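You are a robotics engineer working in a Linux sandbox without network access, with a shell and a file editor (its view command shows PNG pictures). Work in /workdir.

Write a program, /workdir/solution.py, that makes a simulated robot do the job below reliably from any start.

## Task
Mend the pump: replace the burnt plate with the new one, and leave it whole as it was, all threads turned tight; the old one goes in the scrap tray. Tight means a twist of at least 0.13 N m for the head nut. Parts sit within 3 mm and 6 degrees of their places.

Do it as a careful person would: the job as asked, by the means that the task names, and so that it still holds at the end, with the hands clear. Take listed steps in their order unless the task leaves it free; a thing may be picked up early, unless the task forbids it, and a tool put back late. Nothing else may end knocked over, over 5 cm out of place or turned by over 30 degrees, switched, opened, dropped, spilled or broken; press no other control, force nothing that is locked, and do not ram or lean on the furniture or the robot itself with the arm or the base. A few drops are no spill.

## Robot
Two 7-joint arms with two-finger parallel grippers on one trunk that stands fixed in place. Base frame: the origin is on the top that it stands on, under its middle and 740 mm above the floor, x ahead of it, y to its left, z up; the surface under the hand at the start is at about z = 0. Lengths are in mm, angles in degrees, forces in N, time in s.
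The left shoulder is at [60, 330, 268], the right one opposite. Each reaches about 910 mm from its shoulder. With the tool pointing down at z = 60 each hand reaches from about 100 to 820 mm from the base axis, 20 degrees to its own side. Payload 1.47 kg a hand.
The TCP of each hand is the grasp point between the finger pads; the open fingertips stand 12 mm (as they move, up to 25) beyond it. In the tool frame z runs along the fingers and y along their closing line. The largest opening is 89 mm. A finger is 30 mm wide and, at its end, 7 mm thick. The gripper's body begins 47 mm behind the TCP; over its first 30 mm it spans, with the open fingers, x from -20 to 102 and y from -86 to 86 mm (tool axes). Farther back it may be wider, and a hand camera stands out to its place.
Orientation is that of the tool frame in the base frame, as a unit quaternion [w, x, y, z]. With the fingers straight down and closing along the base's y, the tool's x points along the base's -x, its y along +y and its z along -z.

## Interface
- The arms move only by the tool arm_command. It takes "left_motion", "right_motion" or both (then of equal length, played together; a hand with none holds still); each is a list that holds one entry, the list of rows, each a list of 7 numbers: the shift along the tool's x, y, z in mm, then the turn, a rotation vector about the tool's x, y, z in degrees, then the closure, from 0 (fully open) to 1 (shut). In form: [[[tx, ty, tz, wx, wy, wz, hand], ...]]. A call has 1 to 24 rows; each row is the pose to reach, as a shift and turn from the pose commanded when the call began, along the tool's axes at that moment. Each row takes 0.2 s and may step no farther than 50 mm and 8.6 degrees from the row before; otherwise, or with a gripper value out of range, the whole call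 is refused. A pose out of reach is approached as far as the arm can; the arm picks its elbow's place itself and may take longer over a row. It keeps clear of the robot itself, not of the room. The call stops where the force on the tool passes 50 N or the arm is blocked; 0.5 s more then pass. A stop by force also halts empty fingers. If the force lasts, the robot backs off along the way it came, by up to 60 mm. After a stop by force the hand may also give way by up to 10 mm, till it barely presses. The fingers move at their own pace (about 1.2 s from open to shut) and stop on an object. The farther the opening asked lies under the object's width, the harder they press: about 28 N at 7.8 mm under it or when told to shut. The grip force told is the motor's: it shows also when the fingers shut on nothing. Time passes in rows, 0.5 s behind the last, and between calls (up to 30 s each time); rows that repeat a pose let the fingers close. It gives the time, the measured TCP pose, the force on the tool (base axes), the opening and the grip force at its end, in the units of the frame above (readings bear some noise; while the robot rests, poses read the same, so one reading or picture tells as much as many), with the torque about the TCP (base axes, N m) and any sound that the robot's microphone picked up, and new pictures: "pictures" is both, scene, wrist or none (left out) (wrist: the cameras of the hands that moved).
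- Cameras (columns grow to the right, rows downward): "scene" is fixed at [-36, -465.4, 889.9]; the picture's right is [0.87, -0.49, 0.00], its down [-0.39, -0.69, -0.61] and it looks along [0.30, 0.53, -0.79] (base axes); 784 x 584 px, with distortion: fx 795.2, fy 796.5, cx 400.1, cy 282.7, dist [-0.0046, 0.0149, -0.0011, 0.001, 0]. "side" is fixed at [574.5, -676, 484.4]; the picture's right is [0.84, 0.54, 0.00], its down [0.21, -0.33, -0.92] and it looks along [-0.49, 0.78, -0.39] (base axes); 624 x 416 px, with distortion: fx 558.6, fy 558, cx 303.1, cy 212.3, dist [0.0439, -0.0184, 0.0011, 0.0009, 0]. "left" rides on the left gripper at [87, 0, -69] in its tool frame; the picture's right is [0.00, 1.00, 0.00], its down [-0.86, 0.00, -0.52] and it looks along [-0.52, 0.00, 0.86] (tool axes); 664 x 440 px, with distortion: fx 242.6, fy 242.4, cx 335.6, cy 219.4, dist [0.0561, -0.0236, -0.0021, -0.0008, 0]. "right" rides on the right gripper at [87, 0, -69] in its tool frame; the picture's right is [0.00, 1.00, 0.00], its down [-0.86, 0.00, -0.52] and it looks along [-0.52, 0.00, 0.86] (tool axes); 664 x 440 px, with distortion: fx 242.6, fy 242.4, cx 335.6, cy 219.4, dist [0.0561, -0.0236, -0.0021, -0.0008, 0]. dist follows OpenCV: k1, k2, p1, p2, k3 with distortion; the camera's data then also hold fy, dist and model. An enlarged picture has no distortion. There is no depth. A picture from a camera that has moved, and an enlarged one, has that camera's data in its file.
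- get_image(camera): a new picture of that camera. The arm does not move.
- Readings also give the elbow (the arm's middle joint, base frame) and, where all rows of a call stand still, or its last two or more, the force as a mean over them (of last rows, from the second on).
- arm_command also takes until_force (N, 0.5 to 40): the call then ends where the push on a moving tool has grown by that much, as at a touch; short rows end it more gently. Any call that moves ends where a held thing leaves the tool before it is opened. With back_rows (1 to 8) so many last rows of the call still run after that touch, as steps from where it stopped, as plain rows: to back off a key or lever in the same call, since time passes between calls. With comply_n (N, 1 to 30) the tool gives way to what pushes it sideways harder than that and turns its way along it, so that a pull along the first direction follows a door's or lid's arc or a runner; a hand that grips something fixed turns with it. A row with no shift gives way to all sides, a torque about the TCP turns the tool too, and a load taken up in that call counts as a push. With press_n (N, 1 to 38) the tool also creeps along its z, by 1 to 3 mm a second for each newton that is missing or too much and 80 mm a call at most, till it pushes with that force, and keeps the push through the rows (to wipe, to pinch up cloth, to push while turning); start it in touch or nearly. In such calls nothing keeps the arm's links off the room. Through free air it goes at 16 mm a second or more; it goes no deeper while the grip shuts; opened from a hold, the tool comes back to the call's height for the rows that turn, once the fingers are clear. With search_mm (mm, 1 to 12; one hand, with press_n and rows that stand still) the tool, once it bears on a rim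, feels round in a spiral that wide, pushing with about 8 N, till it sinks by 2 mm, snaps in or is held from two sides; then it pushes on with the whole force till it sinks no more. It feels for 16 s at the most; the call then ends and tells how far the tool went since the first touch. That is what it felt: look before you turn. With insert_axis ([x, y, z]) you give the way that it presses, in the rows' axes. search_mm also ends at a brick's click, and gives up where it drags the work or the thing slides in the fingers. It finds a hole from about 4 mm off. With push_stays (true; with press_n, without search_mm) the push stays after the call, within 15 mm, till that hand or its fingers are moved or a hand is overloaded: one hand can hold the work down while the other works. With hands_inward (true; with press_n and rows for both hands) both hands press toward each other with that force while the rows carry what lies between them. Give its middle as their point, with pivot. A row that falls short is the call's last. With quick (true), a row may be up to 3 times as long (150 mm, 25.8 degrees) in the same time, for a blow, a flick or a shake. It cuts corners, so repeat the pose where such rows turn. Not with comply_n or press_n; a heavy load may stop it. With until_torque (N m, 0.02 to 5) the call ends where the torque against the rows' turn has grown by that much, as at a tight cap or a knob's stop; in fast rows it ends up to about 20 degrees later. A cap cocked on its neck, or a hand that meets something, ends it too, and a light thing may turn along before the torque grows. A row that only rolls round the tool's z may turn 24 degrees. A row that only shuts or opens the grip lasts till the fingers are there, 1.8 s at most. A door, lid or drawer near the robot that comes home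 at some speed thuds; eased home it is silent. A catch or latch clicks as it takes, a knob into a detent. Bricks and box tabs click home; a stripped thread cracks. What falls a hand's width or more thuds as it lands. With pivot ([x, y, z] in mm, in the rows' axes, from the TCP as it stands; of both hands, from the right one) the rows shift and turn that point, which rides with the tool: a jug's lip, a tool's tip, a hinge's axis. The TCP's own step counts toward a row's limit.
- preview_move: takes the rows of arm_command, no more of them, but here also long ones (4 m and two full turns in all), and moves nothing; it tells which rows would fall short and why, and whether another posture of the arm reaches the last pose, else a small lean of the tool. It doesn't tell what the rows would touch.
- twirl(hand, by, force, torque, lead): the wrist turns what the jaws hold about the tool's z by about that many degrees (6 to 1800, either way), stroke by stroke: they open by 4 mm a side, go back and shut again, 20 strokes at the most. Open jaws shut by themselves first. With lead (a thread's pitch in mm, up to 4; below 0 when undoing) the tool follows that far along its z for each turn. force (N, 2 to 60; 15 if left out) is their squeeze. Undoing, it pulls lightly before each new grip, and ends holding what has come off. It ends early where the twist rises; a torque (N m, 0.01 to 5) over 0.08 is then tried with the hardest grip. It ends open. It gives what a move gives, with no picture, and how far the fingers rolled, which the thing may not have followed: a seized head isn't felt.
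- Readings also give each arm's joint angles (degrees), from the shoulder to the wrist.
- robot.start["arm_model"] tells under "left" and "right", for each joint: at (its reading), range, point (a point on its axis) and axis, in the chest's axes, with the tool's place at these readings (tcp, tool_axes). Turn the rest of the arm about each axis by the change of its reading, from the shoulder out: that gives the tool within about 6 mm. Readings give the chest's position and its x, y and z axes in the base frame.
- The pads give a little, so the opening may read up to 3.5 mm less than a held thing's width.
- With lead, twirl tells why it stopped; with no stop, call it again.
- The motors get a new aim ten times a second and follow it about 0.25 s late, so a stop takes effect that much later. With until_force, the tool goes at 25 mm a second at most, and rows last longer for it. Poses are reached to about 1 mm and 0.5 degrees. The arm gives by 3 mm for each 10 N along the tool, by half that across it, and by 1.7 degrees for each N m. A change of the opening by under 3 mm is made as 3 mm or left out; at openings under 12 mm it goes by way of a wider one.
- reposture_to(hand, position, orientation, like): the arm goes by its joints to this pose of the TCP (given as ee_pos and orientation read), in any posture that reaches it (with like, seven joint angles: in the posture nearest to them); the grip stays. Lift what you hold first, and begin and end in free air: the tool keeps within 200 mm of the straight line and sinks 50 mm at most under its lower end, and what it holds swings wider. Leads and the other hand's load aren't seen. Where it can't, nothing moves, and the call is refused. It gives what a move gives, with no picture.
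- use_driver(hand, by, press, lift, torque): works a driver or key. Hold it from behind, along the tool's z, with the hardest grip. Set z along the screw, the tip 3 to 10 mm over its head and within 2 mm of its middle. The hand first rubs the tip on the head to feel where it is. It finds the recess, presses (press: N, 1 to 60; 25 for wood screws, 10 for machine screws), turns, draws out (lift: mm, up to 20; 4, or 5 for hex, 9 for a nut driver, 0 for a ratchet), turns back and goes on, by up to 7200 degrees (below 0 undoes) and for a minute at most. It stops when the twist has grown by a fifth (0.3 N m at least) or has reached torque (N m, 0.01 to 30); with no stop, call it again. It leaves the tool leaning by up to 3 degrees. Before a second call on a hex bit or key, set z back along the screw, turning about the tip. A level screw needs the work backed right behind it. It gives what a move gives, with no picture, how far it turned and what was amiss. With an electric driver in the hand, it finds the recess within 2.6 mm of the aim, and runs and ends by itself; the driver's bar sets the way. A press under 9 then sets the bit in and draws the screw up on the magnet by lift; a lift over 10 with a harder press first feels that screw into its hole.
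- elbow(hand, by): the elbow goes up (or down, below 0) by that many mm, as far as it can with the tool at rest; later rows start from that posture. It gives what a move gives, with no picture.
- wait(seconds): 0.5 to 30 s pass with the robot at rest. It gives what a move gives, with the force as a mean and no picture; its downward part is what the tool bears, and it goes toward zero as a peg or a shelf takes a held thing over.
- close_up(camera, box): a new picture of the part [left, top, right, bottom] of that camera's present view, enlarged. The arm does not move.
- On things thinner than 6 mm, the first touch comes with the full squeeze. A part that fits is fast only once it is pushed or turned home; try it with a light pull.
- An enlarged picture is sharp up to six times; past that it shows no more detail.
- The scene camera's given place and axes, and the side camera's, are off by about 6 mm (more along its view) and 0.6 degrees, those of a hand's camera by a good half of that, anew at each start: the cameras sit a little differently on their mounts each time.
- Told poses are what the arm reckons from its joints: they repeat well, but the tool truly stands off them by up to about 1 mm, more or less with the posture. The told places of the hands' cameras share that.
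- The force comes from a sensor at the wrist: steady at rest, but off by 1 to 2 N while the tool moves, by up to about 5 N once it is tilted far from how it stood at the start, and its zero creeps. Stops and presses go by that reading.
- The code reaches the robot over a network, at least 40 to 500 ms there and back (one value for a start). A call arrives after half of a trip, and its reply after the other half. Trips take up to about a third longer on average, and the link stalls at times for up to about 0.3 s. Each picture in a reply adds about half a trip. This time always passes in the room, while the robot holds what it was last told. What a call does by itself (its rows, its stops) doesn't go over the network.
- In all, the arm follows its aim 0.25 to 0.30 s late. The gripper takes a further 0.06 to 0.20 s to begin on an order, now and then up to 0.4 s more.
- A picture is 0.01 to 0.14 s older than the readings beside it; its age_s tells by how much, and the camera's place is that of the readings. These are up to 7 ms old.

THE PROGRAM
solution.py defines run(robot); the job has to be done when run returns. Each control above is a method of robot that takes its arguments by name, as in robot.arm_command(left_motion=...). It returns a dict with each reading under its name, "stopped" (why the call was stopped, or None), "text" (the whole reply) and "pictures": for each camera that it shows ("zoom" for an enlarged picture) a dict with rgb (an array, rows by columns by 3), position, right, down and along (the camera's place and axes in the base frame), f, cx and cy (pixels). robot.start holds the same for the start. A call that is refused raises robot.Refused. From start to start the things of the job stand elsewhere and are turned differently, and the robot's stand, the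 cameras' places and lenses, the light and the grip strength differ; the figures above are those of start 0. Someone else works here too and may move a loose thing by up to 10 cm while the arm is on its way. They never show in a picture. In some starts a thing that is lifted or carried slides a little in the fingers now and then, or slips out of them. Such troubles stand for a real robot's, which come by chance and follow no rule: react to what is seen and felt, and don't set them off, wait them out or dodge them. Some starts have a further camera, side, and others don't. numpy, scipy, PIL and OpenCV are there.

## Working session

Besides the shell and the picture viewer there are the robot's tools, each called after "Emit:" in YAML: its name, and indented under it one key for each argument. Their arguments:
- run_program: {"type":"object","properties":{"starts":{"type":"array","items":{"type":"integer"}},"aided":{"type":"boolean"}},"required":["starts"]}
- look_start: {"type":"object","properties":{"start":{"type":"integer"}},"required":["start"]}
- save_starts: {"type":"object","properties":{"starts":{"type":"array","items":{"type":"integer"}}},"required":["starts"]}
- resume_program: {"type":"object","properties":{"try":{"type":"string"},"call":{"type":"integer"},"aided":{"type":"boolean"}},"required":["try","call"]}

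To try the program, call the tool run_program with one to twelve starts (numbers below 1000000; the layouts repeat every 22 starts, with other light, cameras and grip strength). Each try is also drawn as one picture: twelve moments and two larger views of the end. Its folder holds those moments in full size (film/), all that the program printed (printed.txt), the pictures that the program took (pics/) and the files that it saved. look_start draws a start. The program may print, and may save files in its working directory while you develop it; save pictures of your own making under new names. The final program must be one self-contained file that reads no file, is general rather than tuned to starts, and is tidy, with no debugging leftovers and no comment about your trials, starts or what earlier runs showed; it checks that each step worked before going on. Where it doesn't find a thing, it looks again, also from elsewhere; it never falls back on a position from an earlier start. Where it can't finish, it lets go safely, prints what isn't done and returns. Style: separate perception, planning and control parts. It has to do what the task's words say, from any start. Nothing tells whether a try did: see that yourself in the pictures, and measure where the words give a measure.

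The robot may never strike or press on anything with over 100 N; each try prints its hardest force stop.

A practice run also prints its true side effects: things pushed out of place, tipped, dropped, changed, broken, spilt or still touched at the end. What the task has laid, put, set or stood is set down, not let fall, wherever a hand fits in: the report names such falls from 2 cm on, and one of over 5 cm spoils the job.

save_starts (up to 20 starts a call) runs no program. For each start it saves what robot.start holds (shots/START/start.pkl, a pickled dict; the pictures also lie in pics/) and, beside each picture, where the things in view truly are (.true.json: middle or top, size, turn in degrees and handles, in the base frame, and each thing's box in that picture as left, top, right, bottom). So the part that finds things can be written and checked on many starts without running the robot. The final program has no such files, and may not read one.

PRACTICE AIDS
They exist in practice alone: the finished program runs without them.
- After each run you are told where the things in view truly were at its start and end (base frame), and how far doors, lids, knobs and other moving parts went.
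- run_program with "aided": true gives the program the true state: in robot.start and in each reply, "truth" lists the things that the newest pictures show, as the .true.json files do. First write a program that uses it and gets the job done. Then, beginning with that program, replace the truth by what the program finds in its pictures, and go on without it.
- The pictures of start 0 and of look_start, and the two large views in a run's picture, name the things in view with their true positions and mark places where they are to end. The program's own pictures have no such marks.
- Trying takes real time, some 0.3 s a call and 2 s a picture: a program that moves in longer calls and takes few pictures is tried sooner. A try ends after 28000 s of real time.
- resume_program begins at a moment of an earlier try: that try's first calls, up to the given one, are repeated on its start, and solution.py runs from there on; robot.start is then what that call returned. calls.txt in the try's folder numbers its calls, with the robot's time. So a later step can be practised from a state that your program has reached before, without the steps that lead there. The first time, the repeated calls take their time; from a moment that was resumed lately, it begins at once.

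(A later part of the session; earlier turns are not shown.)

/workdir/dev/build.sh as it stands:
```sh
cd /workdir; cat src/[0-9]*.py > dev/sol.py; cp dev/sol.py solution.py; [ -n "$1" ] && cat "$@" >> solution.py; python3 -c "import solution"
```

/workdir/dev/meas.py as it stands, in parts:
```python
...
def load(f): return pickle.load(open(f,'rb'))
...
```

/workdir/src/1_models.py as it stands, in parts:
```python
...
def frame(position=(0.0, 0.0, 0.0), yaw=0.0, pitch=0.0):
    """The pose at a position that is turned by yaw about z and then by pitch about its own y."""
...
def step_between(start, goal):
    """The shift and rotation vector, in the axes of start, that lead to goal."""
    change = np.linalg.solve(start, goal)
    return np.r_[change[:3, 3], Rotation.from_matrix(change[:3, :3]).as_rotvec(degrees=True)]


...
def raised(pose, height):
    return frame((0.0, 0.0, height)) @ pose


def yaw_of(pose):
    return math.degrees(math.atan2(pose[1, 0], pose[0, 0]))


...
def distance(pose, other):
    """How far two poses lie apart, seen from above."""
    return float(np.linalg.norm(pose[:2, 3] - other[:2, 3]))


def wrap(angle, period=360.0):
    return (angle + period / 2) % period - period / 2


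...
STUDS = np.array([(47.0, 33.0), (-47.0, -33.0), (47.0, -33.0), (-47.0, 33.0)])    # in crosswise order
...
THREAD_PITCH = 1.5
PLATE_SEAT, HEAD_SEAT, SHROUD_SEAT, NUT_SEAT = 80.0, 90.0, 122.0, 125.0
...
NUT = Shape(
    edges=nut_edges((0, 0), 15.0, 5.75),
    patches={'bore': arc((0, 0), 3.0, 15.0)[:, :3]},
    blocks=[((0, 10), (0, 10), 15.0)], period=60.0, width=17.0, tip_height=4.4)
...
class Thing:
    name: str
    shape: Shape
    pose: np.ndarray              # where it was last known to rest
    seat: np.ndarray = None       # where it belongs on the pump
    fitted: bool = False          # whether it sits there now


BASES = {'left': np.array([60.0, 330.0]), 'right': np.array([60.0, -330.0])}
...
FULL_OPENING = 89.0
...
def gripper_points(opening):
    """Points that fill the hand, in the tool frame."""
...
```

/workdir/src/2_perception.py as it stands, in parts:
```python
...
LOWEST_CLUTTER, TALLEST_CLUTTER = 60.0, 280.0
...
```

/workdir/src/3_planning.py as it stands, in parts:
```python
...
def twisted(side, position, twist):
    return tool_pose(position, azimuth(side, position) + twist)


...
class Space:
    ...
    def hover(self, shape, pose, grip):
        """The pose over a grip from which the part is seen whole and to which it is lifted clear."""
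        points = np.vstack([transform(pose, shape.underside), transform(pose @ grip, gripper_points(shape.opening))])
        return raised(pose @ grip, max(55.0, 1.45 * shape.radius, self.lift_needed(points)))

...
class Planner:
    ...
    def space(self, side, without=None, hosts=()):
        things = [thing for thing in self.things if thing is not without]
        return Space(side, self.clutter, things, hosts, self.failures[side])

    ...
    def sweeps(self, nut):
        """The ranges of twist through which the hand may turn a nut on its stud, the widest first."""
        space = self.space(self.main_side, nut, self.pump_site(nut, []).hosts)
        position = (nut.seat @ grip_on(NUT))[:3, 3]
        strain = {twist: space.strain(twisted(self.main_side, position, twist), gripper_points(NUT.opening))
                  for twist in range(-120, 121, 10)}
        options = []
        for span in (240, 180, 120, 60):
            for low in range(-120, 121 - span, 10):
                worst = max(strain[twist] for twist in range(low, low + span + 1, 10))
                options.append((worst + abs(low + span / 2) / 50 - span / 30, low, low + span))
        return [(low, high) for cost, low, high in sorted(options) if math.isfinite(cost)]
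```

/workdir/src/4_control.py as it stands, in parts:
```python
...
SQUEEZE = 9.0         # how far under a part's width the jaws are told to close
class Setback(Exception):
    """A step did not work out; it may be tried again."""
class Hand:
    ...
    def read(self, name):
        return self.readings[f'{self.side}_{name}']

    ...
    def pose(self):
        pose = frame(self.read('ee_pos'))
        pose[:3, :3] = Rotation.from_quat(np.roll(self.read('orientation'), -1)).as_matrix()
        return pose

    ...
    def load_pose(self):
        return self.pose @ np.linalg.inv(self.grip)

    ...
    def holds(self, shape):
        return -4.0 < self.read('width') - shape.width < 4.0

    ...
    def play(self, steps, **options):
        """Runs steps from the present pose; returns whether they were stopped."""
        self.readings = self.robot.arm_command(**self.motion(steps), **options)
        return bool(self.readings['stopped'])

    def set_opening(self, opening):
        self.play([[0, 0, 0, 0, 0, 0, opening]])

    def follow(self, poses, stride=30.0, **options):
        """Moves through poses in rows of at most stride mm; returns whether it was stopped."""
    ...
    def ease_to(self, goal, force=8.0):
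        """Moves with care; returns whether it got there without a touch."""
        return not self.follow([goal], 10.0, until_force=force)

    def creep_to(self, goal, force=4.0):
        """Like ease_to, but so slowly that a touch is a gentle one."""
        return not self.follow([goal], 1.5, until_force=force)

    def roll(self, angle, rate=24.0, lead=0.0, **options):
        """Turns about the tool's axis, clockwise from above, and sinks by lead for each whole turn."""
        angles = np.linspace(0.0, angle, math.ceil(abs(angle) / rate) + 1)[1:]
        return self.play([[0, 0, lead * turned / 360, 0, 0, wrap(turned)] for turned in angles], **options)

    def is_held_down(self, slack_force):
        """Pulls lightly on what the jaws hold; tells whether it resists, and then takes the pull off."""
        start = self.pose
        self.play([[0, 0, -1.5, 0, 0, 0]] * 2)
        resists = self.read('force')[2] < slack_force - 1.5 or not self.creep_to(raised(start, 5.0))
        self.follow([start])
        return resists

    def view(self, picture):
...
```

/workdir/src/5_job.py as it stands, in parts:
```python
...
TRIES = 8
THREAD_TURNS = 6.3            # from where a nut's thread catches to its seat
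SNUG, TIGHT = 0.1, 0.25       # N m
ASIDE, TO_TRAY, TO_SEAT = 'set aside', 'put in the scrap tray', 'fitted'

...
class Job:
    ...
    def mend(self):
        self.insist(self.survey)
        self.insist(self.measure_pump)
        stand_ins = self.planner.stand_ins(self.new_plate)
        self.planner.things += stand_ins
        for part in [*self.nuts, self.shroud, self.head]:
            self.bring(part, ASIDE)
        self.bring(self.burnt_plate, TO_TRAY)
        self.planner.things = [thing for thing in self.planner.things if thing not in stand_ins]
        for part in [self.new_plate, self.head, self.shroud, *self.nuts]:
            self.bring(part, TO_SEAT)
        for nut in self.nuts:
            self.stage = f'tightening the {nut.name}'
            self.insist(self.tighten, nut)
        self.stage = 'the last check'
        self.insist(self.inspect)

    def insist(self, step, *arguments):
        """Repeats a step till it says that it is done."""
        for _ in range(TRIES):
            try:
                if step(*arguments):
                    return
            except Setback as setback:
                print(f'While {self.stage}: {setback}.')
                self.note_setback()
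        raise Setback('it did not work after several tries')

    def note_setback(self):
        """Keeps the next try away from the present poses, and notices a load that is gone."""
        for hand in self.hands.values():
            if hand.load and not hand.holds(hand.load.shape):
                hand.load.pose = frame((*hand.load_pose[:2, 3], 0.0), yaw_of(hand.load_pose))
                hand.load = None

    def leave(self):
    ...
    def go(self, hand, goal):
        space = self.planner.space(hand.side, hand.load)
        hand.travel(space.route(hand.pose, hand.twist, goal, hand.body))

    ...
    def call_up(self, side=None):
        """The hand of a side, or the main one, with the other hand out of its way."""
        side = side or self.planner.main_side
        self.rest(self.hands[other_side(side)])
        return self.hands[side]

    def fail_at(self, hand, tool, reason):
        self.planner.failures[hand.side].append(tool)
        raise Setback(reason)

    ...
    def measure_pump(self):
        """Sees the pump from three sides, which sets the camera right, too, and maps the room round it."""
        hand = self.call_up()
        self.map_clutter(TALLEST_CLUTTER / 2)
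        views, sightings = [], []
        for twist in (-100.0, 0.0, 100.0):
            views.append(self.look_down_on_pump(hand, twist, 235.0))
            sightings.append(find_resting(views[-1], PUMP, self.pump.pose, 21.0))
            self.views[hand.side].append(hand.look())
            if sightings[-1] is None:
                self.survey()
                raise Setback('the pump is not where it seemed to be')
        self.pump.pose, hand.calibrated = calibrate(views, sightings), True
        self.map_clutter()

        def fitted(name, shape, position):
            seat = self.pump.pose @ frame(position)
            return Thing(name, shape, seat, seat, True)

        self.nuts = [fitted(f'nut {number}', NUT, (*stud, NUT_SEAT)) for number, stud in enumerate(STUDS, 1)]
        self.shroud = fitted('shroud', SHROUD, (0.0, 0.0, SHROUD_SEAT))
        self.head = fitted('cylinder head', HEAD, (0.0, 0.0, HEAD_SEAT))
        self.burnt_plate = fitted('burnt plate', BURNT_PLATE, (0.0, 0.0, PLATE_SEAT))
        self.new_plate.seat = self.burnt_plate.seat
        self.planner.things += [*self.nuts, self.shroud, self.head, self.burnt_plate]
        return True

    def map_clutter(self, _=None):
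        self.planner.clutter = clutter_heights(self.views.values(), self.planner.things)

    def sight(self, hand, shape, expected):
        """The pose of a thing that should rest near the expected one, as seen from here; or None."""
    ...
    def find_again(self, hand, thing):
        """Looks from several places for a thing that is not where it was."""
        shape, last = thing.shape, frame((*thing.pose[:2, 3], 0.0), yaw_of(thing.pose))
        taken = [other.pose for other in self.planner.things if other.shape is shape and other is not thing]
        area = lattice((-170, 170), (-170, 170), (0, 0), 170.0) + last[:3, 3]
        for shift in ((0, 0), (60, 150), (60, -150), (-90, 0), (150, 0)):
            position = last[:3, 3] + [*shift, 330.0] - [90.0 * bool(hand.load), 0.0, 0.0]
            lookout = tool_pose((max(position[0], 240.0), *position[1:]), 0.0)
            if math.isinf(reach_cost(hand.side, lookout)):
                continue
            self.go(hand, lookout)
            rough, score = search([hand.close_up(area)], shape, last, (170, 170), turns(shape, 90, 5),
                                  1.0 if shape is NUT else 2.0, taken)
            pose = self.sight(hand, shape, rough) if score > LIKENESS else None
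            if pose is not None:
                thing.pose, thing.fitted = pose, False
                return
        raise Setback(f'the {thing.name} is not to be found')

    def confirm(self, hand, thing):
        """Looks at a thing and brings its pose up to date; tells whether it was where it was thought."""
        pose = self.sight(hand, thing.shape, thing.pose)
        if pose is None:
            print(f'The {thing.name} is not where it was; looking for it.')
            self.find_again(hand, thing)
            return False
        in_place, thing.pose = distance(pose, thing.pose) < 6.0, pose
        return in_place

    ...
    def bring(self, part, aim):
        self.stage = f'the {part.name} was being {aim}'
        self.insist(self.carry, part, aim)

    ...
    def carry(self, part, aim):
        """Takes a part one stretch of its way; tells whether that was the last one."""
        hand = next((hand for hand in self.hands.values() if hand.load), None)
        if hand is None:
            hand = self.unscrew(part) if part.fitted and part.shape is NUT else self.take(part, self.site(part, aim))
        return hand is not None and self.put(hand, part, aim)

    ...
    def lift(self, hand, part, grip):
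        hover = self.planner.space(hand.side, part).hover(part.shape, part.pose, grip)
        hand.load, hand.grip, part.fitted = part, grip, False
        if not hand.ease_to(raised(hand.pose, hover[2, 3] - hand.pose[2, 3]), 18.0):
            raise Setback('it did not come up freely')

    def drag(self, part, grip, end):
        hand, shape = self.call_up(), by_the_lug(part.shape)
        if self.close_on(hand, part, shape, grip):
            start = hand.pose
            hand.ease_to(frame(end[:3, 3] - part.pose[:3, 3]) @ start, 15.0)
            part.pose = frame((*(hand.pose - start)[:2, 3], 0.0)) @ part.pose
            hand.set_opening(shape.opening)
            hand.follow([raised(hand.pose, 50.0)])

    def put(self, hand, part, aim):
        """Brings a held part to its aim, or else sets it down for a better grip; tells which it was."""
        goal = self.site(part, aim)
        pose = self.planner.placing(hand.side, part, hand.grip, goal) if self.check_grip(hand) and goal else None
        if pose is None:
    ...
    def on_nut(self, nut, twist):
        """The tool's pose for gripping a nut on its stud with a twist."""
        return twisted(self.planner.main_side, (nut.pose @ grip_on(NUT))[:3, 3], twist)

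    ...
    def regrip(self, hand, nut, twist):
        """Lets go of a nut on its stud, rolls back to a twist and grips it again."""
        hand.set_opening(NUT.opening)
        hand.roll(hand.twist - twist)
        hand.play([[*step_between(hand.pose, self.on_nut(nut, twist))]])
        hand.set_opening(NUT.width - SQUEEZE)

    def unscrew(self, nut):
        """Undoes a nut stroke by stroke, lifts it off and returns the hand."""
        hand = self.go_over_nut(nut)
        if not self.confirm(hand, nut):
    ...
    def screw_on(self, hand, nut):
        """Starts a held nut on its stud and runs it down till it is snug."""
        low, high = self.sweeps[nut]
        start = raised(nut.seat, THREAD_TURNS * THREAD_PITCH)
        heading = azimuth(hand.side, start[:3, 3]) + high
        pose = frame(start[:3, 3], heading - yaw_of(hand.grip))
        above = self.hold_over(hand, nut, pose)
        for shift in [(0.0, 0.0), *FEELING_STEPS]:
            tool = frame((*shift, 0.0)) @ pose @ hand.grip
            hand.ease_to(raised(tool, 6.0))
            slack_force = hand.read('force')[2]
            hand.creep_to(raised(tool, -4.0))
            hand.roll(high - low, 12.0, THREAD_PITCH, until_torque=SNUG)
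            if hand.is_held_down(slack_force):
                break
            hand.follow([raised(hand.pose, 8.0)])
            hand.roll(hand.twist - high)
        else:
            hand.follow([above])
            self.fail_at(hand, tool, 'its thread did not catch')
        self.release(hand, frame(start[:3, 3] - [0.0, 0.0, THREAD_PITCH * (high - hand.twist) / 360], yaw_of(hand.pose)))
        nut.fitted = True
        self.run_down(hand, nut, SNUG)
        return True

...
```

```bash
cd /workdir && cut -c1-200 runs/012_start7/log.txt | sed -n '1,75p'; cat dev/lay.py | head -30; python3 dev/lay.py 2>/dev/null | head -30
```

```text
1 arm l t5 20 [ -26.8  119.6  -24.9    0.    -0.  -141.8    0. ]  p [343.3, 68.3, 395.1] hd -38.2 F [0.1, -0.4, 0.1] T [0.04, 0.01, 0.0] w 88.8 J7 3 ez 564 
2 elb l t6 0   p [343.2, 68.5, 395.2] hd -38.2 F [0.0, -0.4, -0.1] T [0.05, 0.01, 0.01] w 88.8 J7 3 ez 564 
3 arm l t8 6 [-14.1 -29.   -4.7  -0.1  -0.1 -38.2   0. ]  p [349.8, 100.4, 399.5] hd -0.1 F [0.0, 0.0, 0.1] T [0.0, 0.0, 0.0] w 88.8 J7 36 ez 562 
4 elb l t9 0   p [349.8, 100.3, 399.5] hd -0.2 F [-0.2, 0.0, 0.0] T [-0.01, -0.03, 0.0] w 88.8 J7 36 ez 562 
6 arm l t14 14 [  -0.7 -229.7   -1.9    0.3    0.2   -0.2    0. ]  p [348.9, 330.1, 401.2] hd 0.1 F [-0.3, -0.1, -0.1] T [0.02, -0.04, 0.0] w 88.8 J7 11 ez 536 
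7 elb l t15 0   p [349.0, 329.7, 401.2] hd 0.0 F [-0.3, -0.2, 0.0] T [0.03, -0.03, 0.0] w 88.8 J7 11 ez 536 
9 arm l t19 14 [   1.  -230.3    3.    -0.5    0.1    0.     0. ]  p [348.9, 560.5, 399.7] hd 0.2 F [0.3, -0.2, 0.0] T [0.03, 0.04, 0.0] w 88.8 J7 -19 ez 543 
10 elb l t21 0   p [349.2, 560.0, 399.5] hd 0.2 F [-0.3, -0.1, -0.2] T [0.02, -0.05, 0.01] w 88.8 J7 -29 ez 557 
12 arm l t26 20 [-363.8  -76.7  -18.3    0.5    0.2  -94.4    0. ]  p [-14.4, 635.4, 416.6] hd 94.6 F [0.1, -0.1, -0.3] T [0.04, 0.01, 0.0] w 88.8 J7 17 ez 520 
13 elb l t28 0   p [-14.6, 635.5, 416.4] hd 94.6 F [0.1, -0.3, -0.3] T [0.04, 0.02, 0.0] w 88.8 J7 2 ez 544 
14 arm l t30 7 [  32.8 -113.1   -3.5    0.    -0.2  -25.4    0. ]  p [-130.6, 658.7, 420.0] hd 119.9 F [0.1, -0.2, 0.0] T [0.03, 0.01, 0.0] w 88.8 J7 9 ez 559 
15 elb l t32 0   p [-130.3, 658.6, 419.9] hd 119.7 F [0.2, -0.3, -0.1] T [0.05, 0.03, 0.01] w 88.8 J7 9 ez 559 
16 arm r t37 22 [-152.9  342.2  -43.3    0.    -0.   -97.6    0. ]  p [221.9, -388.3, 367.7] hd -82.3 F [-0.1, -0.4, -0.4] T [0.07, 0.0, 0.0] w 88.8 J7 44 ez 457 
17 elb r t38 0   p [221.4, -387.7, 367.2] hd -82.5 F [-0.2, -0.1, -0.5] T [0.02, -0.02, 0.01] w 88.8 J7 51 ez 462 
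18 arm r t43 18 [-268.2 -165.1  -34.     0.3   -0.   -82.5    0. ]  p [349.0, -100.3, 401.2] hd 0.2 F [0.4, 0.0, -0.3] T [0.02, 0.07, 0.0] w 88.8 J7 24 ez 552 
19 elb r t44 0   p [348.9, -100.3, 401.2] hd -0.0 F [0.0, -0.2, 0.0] T [0.03, 0.01, -0.01] w 88.8 J7 28 ez 556 
21 arm r t49 14 [  1.1 229.7   0.3  -0.2  -0.2   0.    0. ]  p [350.4, -330.6, 400.4] hd 0.3 F [0.1, -0.4, -0.2] T [0.06, 0.01, -0.01] w 88.8 J7 -2 ez 541 
22 elb r t50 0   p [350.4, -330.3, 400.4] hd 0.3 F [0.2, -0.3, -0.2] T [0.05, 0.03, -0.02] w 88.8 J7 -2 ez 541 
24 arm r t54 14 [ -1.8 229.7   0.9   0.1   0.1   0.3   0. ]  p [349.2, -559.9, 399.8] hd -0.5 F [0.1, 0.0, -0.3] T [0.01, 0.02, 0.0] w 88.8 J7 -30 ez 559 
25 elb r t56 0   p [349.3, -559.9, 399.8] hd -0.5 F [0.1, 0.0, -0.3] T [0.0, 0.02, -0.01] w 88.8 J7 -30 ez 559 
27 arm r t61 20 [-363.7   78.3  -15.6    0.     0.2   94.2    0. ]  p [-15.1, -636.2, 414.8] hd -94.3 F [0.1, 0.2, -0.2] T [-0.03, 0.02, -0.01] w 88.8 J7 15 ez 525 
28 elb r t63 0   p [-14.9, -636.5, 414.8] hd -94.6 F [0.0, -0.3, -0.4] T [0.04, 0.0, -0.02] w 88.8 J7 -4 ez 549 
29 arm r t65 7 [ 31.8 112.9  -5.3  -0.1  -0.1  25.4   0. ]  p [-130.2, -659.1, 420.3] hd -119.8 F [0.1, -0.1, -0.6] T [0.0, 0.01, -0.01] w 88.8 J7 5 ez 562 
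30 elb r t67 0   p [-129.8, -659.1, 420.3] hd -119.7 F [0.2, -0.1, -0.5] T [0.02, 0.03, -0.01] w 88.8 J7 5 ez 562 
  # search PUMP [ 193. -474.    0.   90.    0.] 0.53
  # search NEW_PLATE [ 313. -648.    0.  102.    0.] 0.78
  # search TRAY [ 190. -204.    0.   90.    0.] 0.65
>> measure_pump
31 arm r t74 20 [-317.2 -185.4  167.5   -0.     0.1   27.8    0. ]  p [188.8, -476.6, 253.0] hd -147.5 F [0.2, -0.2, -0.5] T [0.02, 0.03, 0.0] w 88.8 J7 69 ez 419 
32 elb r t76 0   p [188.8, -476.6, 252.8] hd -147.5 F [0.4, -0.1, -0.4] T [0.03, 0.05, 0.0] w 88.8 J7 91 ez 455 
33 arm r t77 2 [-19.9  -0.   17.8   0.1   0.   -0.2   0. ]  p [206.0, -465.8, 235.2] hd -147.5 F [0.2, -0.2, -0.2] T [0.03, 0.03, 0.0] w 88.8 J7 94 ez 456 
34 elb r t78 0   p [206.0, -465.8, 235.1] hd -147.5 F [0.3, -0.3, 0.0] T [0.05, 0.04, 0.01] w 88.8 J7 104 ez 460 
  # 35 rest PUMP exp [ 193. -474.    0.   90.    0.] diff [ 9.98 -7.72  1.89 -0.22  0.08 -0.44] [0.82] TRUE [200.0, -470.0, 133.0] -90.0 0
37 arm r t85 17 [  18.    14.8    0.1    0.    -0.  -100.2    0. ]  p [182.8, -463.1, 235.2] hd -47.3 F [0.1, 0.3, 0.2] T [-0.05, 0.03, 0.0] w 88.8 J7 25 ez 412 
38 elb r t87 0   p [182.9, -462.9, 235.0] hd -47.3 F [0.2, -0.1, -0.2] T [0.01, 0.05, 0.01] w 88.8 J7 5 ez 438 
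  # 39 rest PUMP exp [ 193. -474.    0.   90.    0.] diff [ 3.9  -1.17  2.34 -0.07 -0.21 -0.41] [0.85] TRUE [200.0, -470.0, 133.0] -90.0 0
41 arm r t94 17 [  17.6   14.9    0.     0.1    0.1 -100.     0. ]  p [183.9, -485.5, 235.4] hd 52.9 F [0.1, 0.2, -0.2] T [-0.03, 0.01, 0.01] w 88.8 J7 -74 ez 415 
42 elb r t95 0   p [183.8, -485.4, 235.0] hd 52.9 F [0.3, -0.3, -0.2] T [0.03, 0.06, 0.0] w 88.8 J7 -94 ez 455 
  # 43 rest PUMP exp [ 193. -474.    0.   90.    0.] diff [-1.71 -7.94  1.98  0.29 -0.03 -0.49] [0.83] TRUE [200.0, -470.0, 133.0] -90.0 0
>> drag new plate
<< drag 5.5
>> grasp new plate
<< grasp 0.5 ('right', array([  0.  ,   0.  ,  24.34, 180.  , 180.  ]))
>> carry nut 1 set aside
>> unscrew nut 1
45 arm r t103 17 [ 40.  -51.   25.6  -0.3  -0.   93.7   0.7]  p [167.8, -423.3, 209.8] hd -40.7 F [0.4, 0.1, 0.1] T [-0.01, 0.05, 0.01] w 28.1 J7 -12 ez 373 
46 elb r t104 0   p [167.6, -423.3, 209.8] hd -40.7 F [0.3, 0.1, -0.2] T [-0.03, 0.04, 0.01] w 28.1 J7 -1 ez 377 
  # 47 rest NUT exp [ 167.3  -422.62  125.     89.49    0.  ] diff [-0.6   0.02  0.84  0.08  0.09  0.  ] [0.6] TRUE [167.0, -423.0, 133.0] -90.0 0
48 preview every row is in reach
49 arm r t108 6 [  0.    0.    0.    0.    0.  120.2   0.7]  p [167.4, -423.3, 209.6] hd -161.4 F [0.2, 0.5, -0.3] T [-0.08, 0.04, -0.02] w 28.1 J7 108 ez 372 
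50 arm r t109 1 [ 0.4  0.8 29.9 -0.3 -0.1 -0.4  0.7]  p [166.5, -423.1, 180.8] hd -161.0 F [0.1, 0.3, -0.1] T [-0.05, 0.02, 0.0] w 28.1 J7 108 ez 363 
51 arm r t111 3 [-0.4  0.1 26.1  0.1  0.  -0.   0.7] {'until_force': 8.0} p [166.9, -422.9, 154.5] hd -160.9 F [0.5, 0.1, -0.5] T [-0.02, 0.09, 0.0] w 28.1 J7 109 ez 356 
52 arm r t113 1 [0.  0.  0.  0.  0.  0.  0.9]  p [167.0, -423.0, 154.4] hd -161.0 F [1.6, -1.1, -0.3] T [0.07, 0.21, -0.06] w 19.1 J7 109 ez 355 
53 arm r t116 10 [  0.    0.   -1.    0.    0.  120.    0.9]  p [166.8, -423.1, 155.4] hd 79.6 F [-4.7, 0.8, 2.0] T [-0.03, 0.11, -0.03] w 19.1 J7 -74 ez 253 
54 arm r t118 1 [0.  0.  0.  0.  0.  0.  0.7]  p [166.8, -423.2, 155.4] hd 79.4 F [0.4, 0.3, -0.7] T [-0.04, 0.05, 0.01] w 28.1 J7 -74 ez 253 
55 arm r t121 11 [   0.     0.     0.     0.     0.  -119.4    0.7]  p [166.7, -422.6, 155.0] hd -161.5 F [0.4, 0.2, -0.8] T [-0.04, 0.06, 0.01] w 28.1 J7 109 ez 350 
56 arm r t123 1 [-0.1 -0.3 -0.7 -0.2  0.2 -0.5  0.7]  p [166.9, -422.9, 155.2] hd -160.7 F [0.0, -0.1, -0.5] T [0.0, 0.01, 0.01] w 28.1 J7 108 ez 358 
57 arm r t124 1 [0.  0.  0.  0.  0.  0.  0.9]  p [167.0, -423.1, 155.4] hd -160.7 F [0.5, -1.2, -0.3] T [-0.02, 0.03, 0.01] w 19.1 J7 108 ez 358 
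58 arm r t127 10 [  0.    0.   -1.    0.    0.  120.    0.9]  p [167.0, -423.1, 156.0] hd 79.3 F [0.0, 0.7, -0.2] T [-0.01, -0.08, -0.02] w 19.1 J7 -74 ez 256 
59 arm r t129 1 [0.  0.  0.  0.  0.  0.  0.7]  p [167.0, -423.1, 156.0] hd 79.3 F [0.5, 0.3, -0.1] T [-0.05, 0.07, 0.0] w 28.1 J7 -74 ez 256 
60 arm r t132 11 [   0.     0.     0.     0.     0.  -119.7    0.7]  p [166.9, -422.9, 156.3] hd -161.2 F [0.3, -0.3, 0.2] T [0.01, 0.05, -0.01] w 28.1 J7 109 ez 355 
61 arm r t133 1 [ 0.   0.1 -0.4  0.1 -0.3 -0.3  0.7]  p [167.2, -422.6, 156.2] hd -161.0 F [0.5, -0.1, -0.1] T [0.01, 0.08, 0.01] w 28.1 J7 109 ez 354 
62 arm r t135 1 [0.  0.  0.  0.  0.  0.  0.9]  p [167.2, -422.9, 156.1] hd -161.0 F [1.0, -1.9, 0.1] T [0.03, 0.12, -0.02] w 19.1 J7 109 ez 354 
63 arm r t138 10 [  0.    0.   -1.    0.    0.  120.    0.9]  p [167.0, -423.1, 157.3] hd 79.4 F [-5.0, 0.8, 1.3] T [0.01, 0.22, -0.01] w 18.9 J7 -73 ez 251 
64 arm r t139 1 [0.  0.  0.  0.  0.  0.  0.7]  p [167.0, -423.2, 157.3] hd 79.4 F [0.2, 0.0, -0.4] T [-0.02, 0.03, 0.0] w 28.1 J7 -74 ez 253 
65 arm r t142 11 [   0.     0.     0.     0.     0.  -119.5    0.7]  p [167.5, -422.5, 157.9] hd -161.5 F [0.6, -0.1, 0.4] T [-0.01, 0.08, 0.01] w 28.1 J7 109 ez 355 
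66 arm r t144 1 [ 0.7 -0.1  0.2  0.1  0.  -0.5  0.7]  p [166.3, -422.9, 158.0] hd -160.8 F [0.6, 0.0, -0.3] T [-0.01, 0.09, 0.01] w 28.1 J7 108 ez 351 
67 arm r t145 1 [0.  0.  0.  0.  0.  0.  0.9]  p [166.4, -422.9, 158.0] hd -160.9 F [0.9, -0.4, -0.1] T [0.0, 0.1, -0.01] w 18.9 J7 108 ez 351 
68 arm r t148 10 [  0.    0.   -1.    0.    0.  120.    0.9]  p [166.6, -423.6, 158.8] hd 79.4 F [3.4, -1.5, -0.4] T [0.02, 0.17, -0.03] w 17.2 J7 -73 ez 250 
69 arm r t150 1 [0.  0.  0.  0.  0.  0.  0.7]  p [166.3, -422.7, 158.9] hd 79.1 F [1.0, -0.2, -0.2] T [0.02, 0.15, 0.0] w 28.3 J7 -73 ez 250 
70 arm r t153 11 [   0.     0.     0.     0.     0.  -119.8    0.7]  p [166.6, -423.2, 159.0] hd -161.4 F [0.5, 0.2, -0.2] T [-0.04, 0.07, 0.01] w 28.3 J7 109 ez 353 
71 arm r t154 1 [-0.3  0.2  0.3 -0.3 -0.2 -0.4  0.7]  p [166.6, -423.2, 158.3] hd -160.9 F [0.6, 0.2, -0.7] T [-0.04, 0.08, 0.01] w 28.3 J7 108 ez 357 
72 arm r t156 1 [0.  0.  0.  0.  0.  0.  0.9]  p [166.7, -423.2, 158.3] hd -161.0 F [0.7, -0.1, -0.8] T [-0.05, 0.09, 0.01] w 17.2 J7 108 ez 357 
73 arm r t159 10 [  0.    0.   -1.    0.    0.  120.    0.9]  p [166.8, -422.7, 159.3] hd 79.4 F [0.3, 1.7, -0.1] T [-0.03, 0.06, 0.03] w 16.8 J7 -73 ez 252 
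74 arm r t160 1 [0.  0.  0.  0.  0.  0.  0.7]  p [166.8, -422.6, 159.3] hd 79.3 F [0.4, 0.4, -0.7] T [-0.07, 0.05, 0.0] w 28.3 J7 -73 ez 253 
from tp import *
for s in range(22):
    T=truth(s); st=pickle.load(open(f'/workdir/shots/{s}/start.pkl','rb'))
    def f(n):
        t=T.get(n)
        if not t: return None
        c=t.get('centre',t.get('top')); return (int(c[0]),int(c[1]),int(t['yaw']))
    print(s,'pump',f('red air shroud'),'new',f('new plate'),'tray',f('scrap'),'leaf',f('pump leaflet'),'L',np.array(st['left_ee_pos']).round(),'R',np.array(st['right_ee_pos']).round(), [k for k in T if k not in('red air shroud','new plate','scrap','pump leaflet','head nut','burnt plate','finned cylinder head')])
0 pump (200, -70, -90) new (184, -221, -135) tray (213, 283, -104) leaf (468, 98, -78) L [383.  84. 382.] R [ 389. -250.  351.] []
1 pump (200, -470, -90) new (104, -653, -36) tray (170, -162, -80) leaf None L [316. -54. 389.] R [  68. -731.  369.] ['red-handled valve', 'push-in gauge', 'push-in coupler', 'white flow valve', 'bronze silencer', 'black end cap']
2 pump (250, -420, -90) new (138, -533, -85) tray (191, -170, -57) leaf (508, -235, -93) L [318. -38. 406.] R [  68. -730.  325.] ['red-handled valve', 'push-in gauge', 'bronze silencer', 'push-in coupler', 'white flow valve', 'black end cap']
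3 pump (250, -220, -90) new (264, -390, -151) tray (138, 45, -85) leaf (525, -23, -71) L [319. -35. 394.] R [ 394. -442.  416.] ['scrap tray']
4 pump (200, -470, -90) new (173, -682, -101) tray (169, -179, -93) leaf None L [463.  -9. 338.] R [  69. -731.  380.] ['red-handled valve', 'push-in coupler', 'push-in gauge', 'white flow valve', 'bronze silencer']
5 pump (250, -220, -90) new (218, -72, -103) tray (157, 134, -66) leaf (586, -259, -77) L [315. -60. 393.] R [ 389. -429.  383.] []
6 pump (200, -70, -90) new (101, -196, 127) tray (83, 155, -101) leaf (573, -24, -91) L [385.  68. 347.] R [ 276. -277.  422.] []
7 pump (200, -470, -90) new (321, -645, 104) tray (182, -203, -89) leaf (521, -257, -106) L [316. -51. 370.] R [  68. -730.  324.] ['red-handled valve', 'push-in gauge', 'push-in coupler', 'white flow valve', 'bronze silencer']
8 pump (200, -170, -90) new (344, -382, -114) tray (150, 159, -106) leaf (553, -190, -90) L [319. -31. 389.] R [ 434. -451.  382.] []
9 pump (250, -220, -90) new (342, -138, -53) tray (165, 139, -119) leaf (572, -57, -79) L [385. -70. 363.] R [ 430. -446.  406.] []
10 pump (250, -220, -90) new (197, -367, 64) tray (228, 115, -113) leaf (546, -66, -103) L [462. -30. 351.] R [ 330. -370.  376.] ['scrap tray']
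11 pump (250, -270, -90) new (258, -471, 38) tray (207, 92, -125) leaf (507, -66, -107) L [388. -56. 332.] R [ 395. -449.  322.] ['scrap tray', 'red-handled valve', 'push-in gauge']
12 pump (200, -120, -90) new (318, -212, 82) tray (171, 144, -92) leaf (538, -69, -97) L [392. -15. 382.] R [ 337. -317.  345.] []
13 pump (250, -220, -90) new (368, -191, -58) tray (167, 55, -106) leaf (573, -77, -88) L [316. -56. 409.] R [ 372. -522.  360.] ['scrap tray']
14 pump (200, -170, -90) new (269, -348, 173) tray (201, 109, -92) leaf (491, -39, -91) L [391. -29. 322.] R [ 378. -446.  351.] ['scrap tray']
15 pump (200, -70, -90) new (338, -218, -2) tray (217, 152, -92) leaf (559, 41, -94) L [462.  23. 380.] R [ 331. -210.  364.] []
16 pump (250, -220, -90) new (372, -429, 137) tray (129, 142, -97) leaf (590, -156, -87) L [391. -19. 423.] R [ 345. -365.  372.] []
17 pump (200, -70, -90) new (270, -287, -31) tray (230, 232, -71) leaf (504, -22, -94) L [387.  61. 339.] R [ 354. -297.  330.] ['scrap tray']
18 pump (200, -70, -90) new (113, -213, -176) tray (258, 245, -116) leaf (571, -38, -89) L [384.  79. 398.] R [ 395. -241.  334.] ['scrap tray']
19 pump (250, -220, -90) new (272, -396, 25) tray (173, 144, -127) leaf (524, -110, -90) L [391. -12. 417.] R [ 412. -486.  332.] []
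20 pump (250, -220, -90) new (270, -376, 50) tray (299, 127, -89) leaf (545, -81, -105) L [318. -30. 389.] R [ 399. -498.  327.] ['scrap tray']
21 pump (200, -220, -90) new (79, -189, 48) tray (251, 125, -70) leaf (528, -222, -81) L [315. -61. 418.] R [ 378. -464.  423.] []
```

```bash
cd /workdir && python3 - <<'EOF'
import re
def sub(path, a, b, n=1):
    s=open(path).read(); assert s.count(a)>=1, (path,a); open(path,'w').write(s.replace(a,b) if n==0 else s.replace(a,b,n))
C='src/4_control.py'; J='src/5_job.py'; P='src/3_planning.py'; M='src/1_models.py'
sub(M,"""    fitted: bool = False          # whether it sits there now
""","""    fitted: bool = False          # whether it sits there now
    lost: bool = False            # whether it has slipped from a hand and has not been seen since
""")
sub(C,'''    def roll(self, angle, rate=24.0, lead=0.0, **options):
        """Turns about the tool's axis, clockwise from above, and sinks by lead for each whole turn."""
        angles = np.linspace(0.0, angle, math.ceil(abs(angle) / rate) + 1)[1:]
        return self.play([[0, 0, lead * turned / 360, 0, 0, wrap(turned)] for turned in angles], **options)

    def is_held_down(self, slack_force):
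        """Pulls lightly on what the jaws hold; tells whether it resists, and then takes the pull off."""
        start = self.pose
        self.play([[0, 0, -1.5, 0, 0, 0]] * 2)
        resists = self.read('force')[2] < slack_force - 1.5 or not self.creep_to(raised(start, 5.0))
        self.follow([start])
        return resists
''','''    def roll(self, angle, rate=24.0, lead=0.0, opening=None, **options):
        """Turns about the tool's axis, clockwise from above, and sinks by lead for each whole turn.

        An opening is set first. Returns whether the turn was stopped.
        """
        angles = np.linspace(0.0, angle, max(1, math.ceil(abs(angle) / rate)) + 1)[1:]
        steps = [[0, 0, lead * turned / 360, 0, 0, wrap(turned)] for turned in angles]
        return self.play([[0, 0, 0, 0, 0, 0, opening]] * bool(opening) + steps, **options)

    def is_held_down(self, slack_force):
        """Pulls lightly on what the jaws hold. If it resists, the pull is taken off; if not, it stays lifted."""
        start = self.pose
        self.play([[0, 0, -1.5, 0, 0, 0]] * 2)
        resists = self.read('force')[2] < slack_force - 1.5 or not self.creep_to(raised(start, 7.0))
        if resists:
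            self.play([[0, 0, 1.5, 0, 0, 0]])
        return resists
''')
sub(P,'''        strain = {twist: space.strain(twisted(self.main_side, position, twist), gripper_points(NUT.opening))
                  for twist in range(-120, 121, 10)}
        options = []
        for span in (240, 180, 120, 60):
            for low in range(-120, 121 - span, 10):
''','''        most = 120 if math.dist(position[:2], BASES[self.main_side]) > 190.0 else 90      # a folded arm's elbow sinks
        strain = {twist: space.strain(twisted(self.main_side, position, twist), gripper_points(NUT.opening))
                  for twist in range(-most, most + 1, 10)}
        options = []
        for span in (240, 180, 120, 60):
            for low in range(-most, most + 1 - span, 10):
''')
sub(J,"ASIDE, TO_TRAY, TO_SEAT = 'set aside', 'put in the scrap tray', 'fitted'","ASIDE, TO_TRAY, TO_SEAT = 'aside', 'to the scrap tray', 'to its seat'")
sub(J,"self.stage = f'the {part.name} was being {aim}'","self.stage = f'bringing the {part.name} {aim}'")
sub(J,"self.stage = 'the last check'","self.stage = 'looking the work over'")
sub(J,"fitted(f'nut {number}', NUT, (*stud, NUT_SEAT)) for number, stud in enumerate(STUDS, 1)]","fitted(f'{rank} nut', NUT, (*stud, NUT_SEAT))\n                     for rank, stud in zip(('first', 'second', 'third', 'fourth'), STUDS)]")
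sub(J,"self.map_clutter(TALLEST_CLUTTER / 2)","self.map_clutter()")
sub(J,"def map_clutter(self, _=None):","def map_clutter(self):")
sub(J,'''                self.note_setback()
''','''                self.note_lost_loads()
''')
sub(J,'''    def note_setback(self):
        """Keeps the next try away from the present poses, and notices a load that is gone."""
        for hand in self.hands.values():
            if hand.load and not hand.holds(hand.load.shape):
                hand.load.pose = frame((*hand.load_pose[:2, 3], 0.0), yaw_of(hand.load_pose))
                hand.load = None
''','''    def note_lost_loads(self):
        for hand in self.hands.values():
            if hand.load and not hand.holds(hand.load.shape):
                hand.load.pose = frame((*hand.load_pose[:2, 3], 0.0), yaw_of(hand.load_pose))
                hand.load.lost, hand.load = True, None
''')
sub(J,'''                thing.pose, thing.fitted = pose, False
                return
''','''                thing.pose, thing.fitted, thing.lost = pose, False, False
                return
''')
sub(J,'''    def confirm(self, hand, thing):''','''    def recover(self, part):
        """Looks for a part that has slipped from a hand: on its seat, if it was lost near there, and on the top."""
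        hand = self.call_up()
        hand.opening = FULL_OPENING
        if distance(part.pose, part.seat) < 30.0:
            seat = raised(part.seat, NUT_RISE) if part.shape is NUT else part.seat
            self.go(hand, twisted(hand.side, (*seat[:2, 3], 220.0), 0.0))
            if self.sight(hand, part.shape, seat) is not None:
                part.pose = seat @ frame(yaw=180 * round((yaw_of(part.pose) - yaw_of(seat)) / 180))
                part.fitted, part.lost = True, False
                return
        self.find_again(hand, part)

    def confirm(self, hand, thing):''')
sub(J,"THREAD_TURNS = 6.3            # from where a nut's thread catches to its seat","NUT_RISE = 9.5                # from a nut's seat to where its thread catches")
sub(J,"raised(nut.seat, THREAD_TURNS * THREAD_PITCH)","raised(nut.seat, NUT_RISE)")
sub(J,'''        if hand is None:
            hand = self.unscrew''','''        if part.lost:
            self.recover(part)
        if hand is None:
            hand = self.unscrew''')
sub(J,'''        hover = self.planner.space(hand.side, part).hover(part.shape, part.pose, grip)
        hand.load, hand.grip, part.fitted = part, grip, False
        if not hand.ease_to(raised(hand.pose, hover[2, 3] - hand.pose[2, 3]), 18.0):
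            raise Setback('it did not come up freely')
''','''        start = hand.pose
        height = self.planner.space(hand.side, part).hover(part.shape, part.pose, grip)[2, 3]
        above = raised(start, height - start[2, 3])
        if not hand.ease_to(above, 18.0) and hand.holds(part.shape):
            hand.creep_to(start)
            hand.set_opening(part.shape.opening)
            hand.follow([above])
            self.fail_at(hand, start, 'it did not come up freely')
        hand.load, hand.grip, part.fitted = part, grip, False
''')
sub(J,'''        hand.set_opening(NUT.opening)
        hand.roll(hand.twist - twist)
        hand.play([[*step_between(hand.pose, self.on_nut(nut, twist))]])
        hand.set_opening(NUT.width - SQUEEZE)
''','''        hand.roll(hand.twist - twist, opening=NUT.opening)
        step = step_between(hand.pose, self.on_nut(nut, twist))
        hand.play([step, [*step, NUT.width - SQUEEZE]])
        self.check_nut(hand, nut)

    def check_nut(self, hand, nut):
        if not hand.holds(NUT):
            hand.set_opening(NUT.opening)
            hand.follow([raised(hand.pose, 40.0)])
            nut.fitted, nut.lost = False, True
            raise Setback('the jaws did not close on it')
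''')
sub(J,'''        hand.set_opening(NUT.width - SQUEEZE)
        for _ in range(math.ceil(10 * 360 / (high - low))):
            hand.roll(low - high, lead=THREAD_PITCH)
''','''        hand.set_opening(NUT.width - SQUEEZE)
        self.check_nut(hand, nut)
        for _ in range(math.ceil(10 * 360 / (high - low))):
            hand.roll(low - high, lead=THREAD_PITCH)
''')
EOF
sh dev/build.sh dev/log.py
```

```text
(no output)
```

Emit:
run_program:
  starts: [5,8,0,7]
  aided: true

```text
start 5: the program ran to its end; ended at 1445 s after 665 calls; force stops 1, the hardest at 50 N; side effects: none; picture: runs/013_start5/film.png
truly, at the start (base frame, mm): new plate middle [218.0, -72.0, 5.0], turned -103.0 degrees; finned cylinder head middle [250.0, -220.0, 106.0], turned -90.0 degrees; red air shroud middle [250.0, -220.0, 133.0], turned -90.0 degrees; head nut middle [217.0, -173.0, 133.0], turned -90.0 degrees; head nut middle [283.0, -173.0, 133.0], turned -90.0 degrees; head nut middle [217.0, -267.0, 133.0], turned -90.0 degrees; head nut middle [283.0, -267.0, 133.0], turned -90.0 degrees; burnt plate middle [250.0, -220.0, 85.0], turned -90.0 degrees; scrap top [157.0, 134.0, 4.0], turned -66.0 degrees; pump leaflet middle [586.0, -259.0, 133.0], turned -77.0 degrees
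truly, at the end (base frame, mm): new plate middle [250.0, -220.0, 85.0], turned -90.0 degrees; finned cylinder head middle [250.0, -220.0, 106.0], turned -90.0 degrees; red air shroud middle [250.0, -221.0, 133.0], turned -90.0 degrees; head nut middle [217.0, -173.0, 133.0], turned 128.0 degrees; head nut middle [283.0, -173.0, 133.0], turned 18.0 degrees; head nut middle [217.0, -267.0, 133.0], turned 74.0 degrees; head nut middle [283.0, -267.0, 133.0], turned -79.0 degrees; burnt plate middle [159.0, 133.0, 9.0], turned -66.0 degrees; scrap top [157.0, 134.0, 4.0], turned -66.0 degrees
The pump is mended, and the burnt plate is in the scrap tray.

start 8: the program ran to its end; ended at 1409 s after 682 calls; force stops 0; side effects: none; picture: runs/013_start8/film.png
truly, at the start (base frame, mm): new plate middle [344.0, -382.0, 5.0], turned -114.0 degrees; finned cylinder head middle [200.0, -170.0, 106.0], turned -90.0 degrees; red air shroud middle [200.0, -170.0, 133.0], turned -90.0 degrees; head nut middle [167.0, -123.0, 133.0], turned -90.0 degrees; head nut middle [233.0, -123.0, 133.0], turned -90.0 degrees; head nut middle [167.0, -217.0, 133.0], turned -90.0 degrees; head nut middle [233.0, -217.0, 133.0], turned -90.0 degrees; burnt plate middle [200.0, -170.0, 85.0], turned -90.0 degrees; scrap top [150.0, 159.0, 4.0], turned -106.0 degrees; pump leaflet middle [553.0, -190.0, 133.0], turned -90.0 degrees
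truly, at the end (base frame, mm): new plate middle [200.0, -170.0, 85.0], turned -90.0 degrees; finned cylinder head middle [200.0, -170.0, 106.0], turned -90.0 degrees; red air shroud middle [200.0, -170.0, 133.0], turned -90.0 degrees; head nut middle [167.0, -123.0, 133.0], turned -94.0 degrees; head nut middle [233.0, -123.0, 133.0], turned 133.0 degrees; head nut middle [167.0, -217.0, 133.0], turned -112.0 degrees; head nut middle [233.0, -217.0, 133.0], turned 117.0 degrees; burnt plate middle [150.0, 158.0, 9.0], turned -106.0 degrees; scrap top [150.0, 159.0, 4.0], turned -106.0 degrees
While bringing the new plate to its seat: the hand met something on its way down.
The new plate is not where it was; looking for it.
The pump is mended, and the burnt plate is in the scrap tray.

start 0: the program ran to its end; ended at 686 s after 337 calls; force stops 0; side effects: none; picture: runs/013_start0/film.png
truly, at the start (base frame, mm): new plate middle [184.0, -221.0, 5.0], turned -135.0 degrees; finned cylinder head middle [200.0, -70.0, 106.0], turned -90.0 degrees; red air shroud middle [200.0, -70.0, 133.0], turned -90.0 degrees; head nut middle [167.0, -23.0, 133.0], turned -90.0 degrees; head nut middle [233.0, -23.0, 133.0], turned -90.0 degrees; head nut middle [167.0, -117.0, 133.0], turned -90.0 degrees; head nut middle [233.0, -117.0, 133.0], turned -90.0 degrees; burnt plate middle [200.0, -70.0, 85.0], turned -90.0 degrees; scrap top [213.0, 283.0, 4.0], turned -104.0 degrees; pump leaflet middle [468.0, 98.0, 133.0], turned -78.0 degrees
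truly, at the end (base frame, mm): new plate middle [184.0, -221.0, 5.0], turned -135.0 degrees; finned cylinder head middle [111.0, 111.0, 16.0], turned -120.0 degrees; red air shroud middle [441.0, -220.0, 11.0], turned -180.0 degrees; head nut middle [320.0, -70.0, 8.0], turned 180.0 degrees; head nut middle [246.0, 80.0, 8.0], turned 180.0 degrees; head nut middle [306.0, 50.0, 8.0], turned 180.0 degrees; head nut middle [185.0, 80.0, 8.0], turned 30.0 degrees; burnt plate middle [395.0, -325.0, 5.0], turned 180.0 degrees; scrap top [213.0, 283.0, 4.0], turned -104.0 degrees
truly, parts that move: small parts box lid turns from 0 (shut) to 150 (open) degrees: -0 at the start, -0 to -0 on the way, -0 at the end
While bringing the burnt plate to the scrap tray: the arm fell short of a pose.
While bringing the burnt plate to the scrap tray: the arm fell short of a pose.
While bringing the burnt plate to the scrap tray: the arm fell short of a pose.
While bringing the burnt plate to the scrap tray: the arm fell short of a pose.
While bringing the burnt plate to the scrap tray: the arm fell short of a pose.
While bringing the burnt plate to the scrap tray: the arm fell short of a pose.
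While bringing the burnt plate to the scrap tray: the arm fell short of a pose.
While bringing the burnt plate to the scrap tray: the arm fell short of a pose.
Not done. Gave up while bringing the burnt plate to the scrap tray: it did not work after several tries.

start 7: the program ran to its end; ended at 1574 s after 677 calls; force stops 0; side effects: none; picture: runs/013_start7/film.png
truly, at the start (base frame, mm): new plate middle [321.0, -645.0, 5.0], turned 104.0 degrees; finned cylinder head middle [200.0, -470.0, 106.0], turned -90.0 degrees; red air shroud middle [200.0, -470.0, 133.0], turned -90.0 degrees; head nut middle [167.0, -423.0, 133.0], turned -90.0 degrees; head nut middle [233.0, -423.0, 133.0], turned -90.0 degrees; head nut middle [167.0, -517.0, 133.0], turned -90.0 degrees; head nut middle [233.0, -517.0, 133.0], turned -90.0 degrees; burnt plate middle [200.0, -470.0, 85.0], turned -90.0 degrees; scrap top [182.0, -203.0, 4.0], turned -89.0 degrees; red-handled valve middle [265.0, 39.0, 38.0], turned -90.0 degrees; push-in gauge middle [217.0, 39.0, 32.0], turned -90.0 degrees; push-in coupler middle [272.0, 93.0, 40.0], turned -90.0 degrees; white flow valve middle [211.0, 93.0, 35.0], turned -90.0 degrees; bronze silencer middle [162.0, 39.0, 36.0], turned -90.0 degrees; push-in coupler middle [272.0, 147.0, 40.0], turned -90.0 degrees; pump leaflet middle [521.0, -257.0, 133.0], turned -106.0 degrees
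truly, at the end (base frame, mm): new plate middle [200.0, -470.0, 85.0], turned 90.0 degrees; finned cylinder head middle [200.0, -470.0, 106.0], turned -90.0 degrees; red air shroud middle [200.0, -471.0, 133.0], turned -90.0 degrees; head nut middle [167.0, -423.0, 133.0], turned 71.0 degrees; head nut middle [233.0, -423.0, 133.0], turned 114.0 degrees; head nut middle [167.0, -517.0, 133.0], turned 143.0 degrees; head nut middle [233.0, -517.0, 133.0], turned -85.0 degrees; burnt plate middle [183.0, -201.0, 9.0], turned 91.0 degrees; scrap top [182.0, -203.0, 4.0], turned -89.0 degrees
While bringing the new plate to its seat: the new plate has slipped out.
While bringing the cylinder head to its seat: it has slid in the fingers.
The pump is mended, and the burnt plate is in the scrap tray.
```

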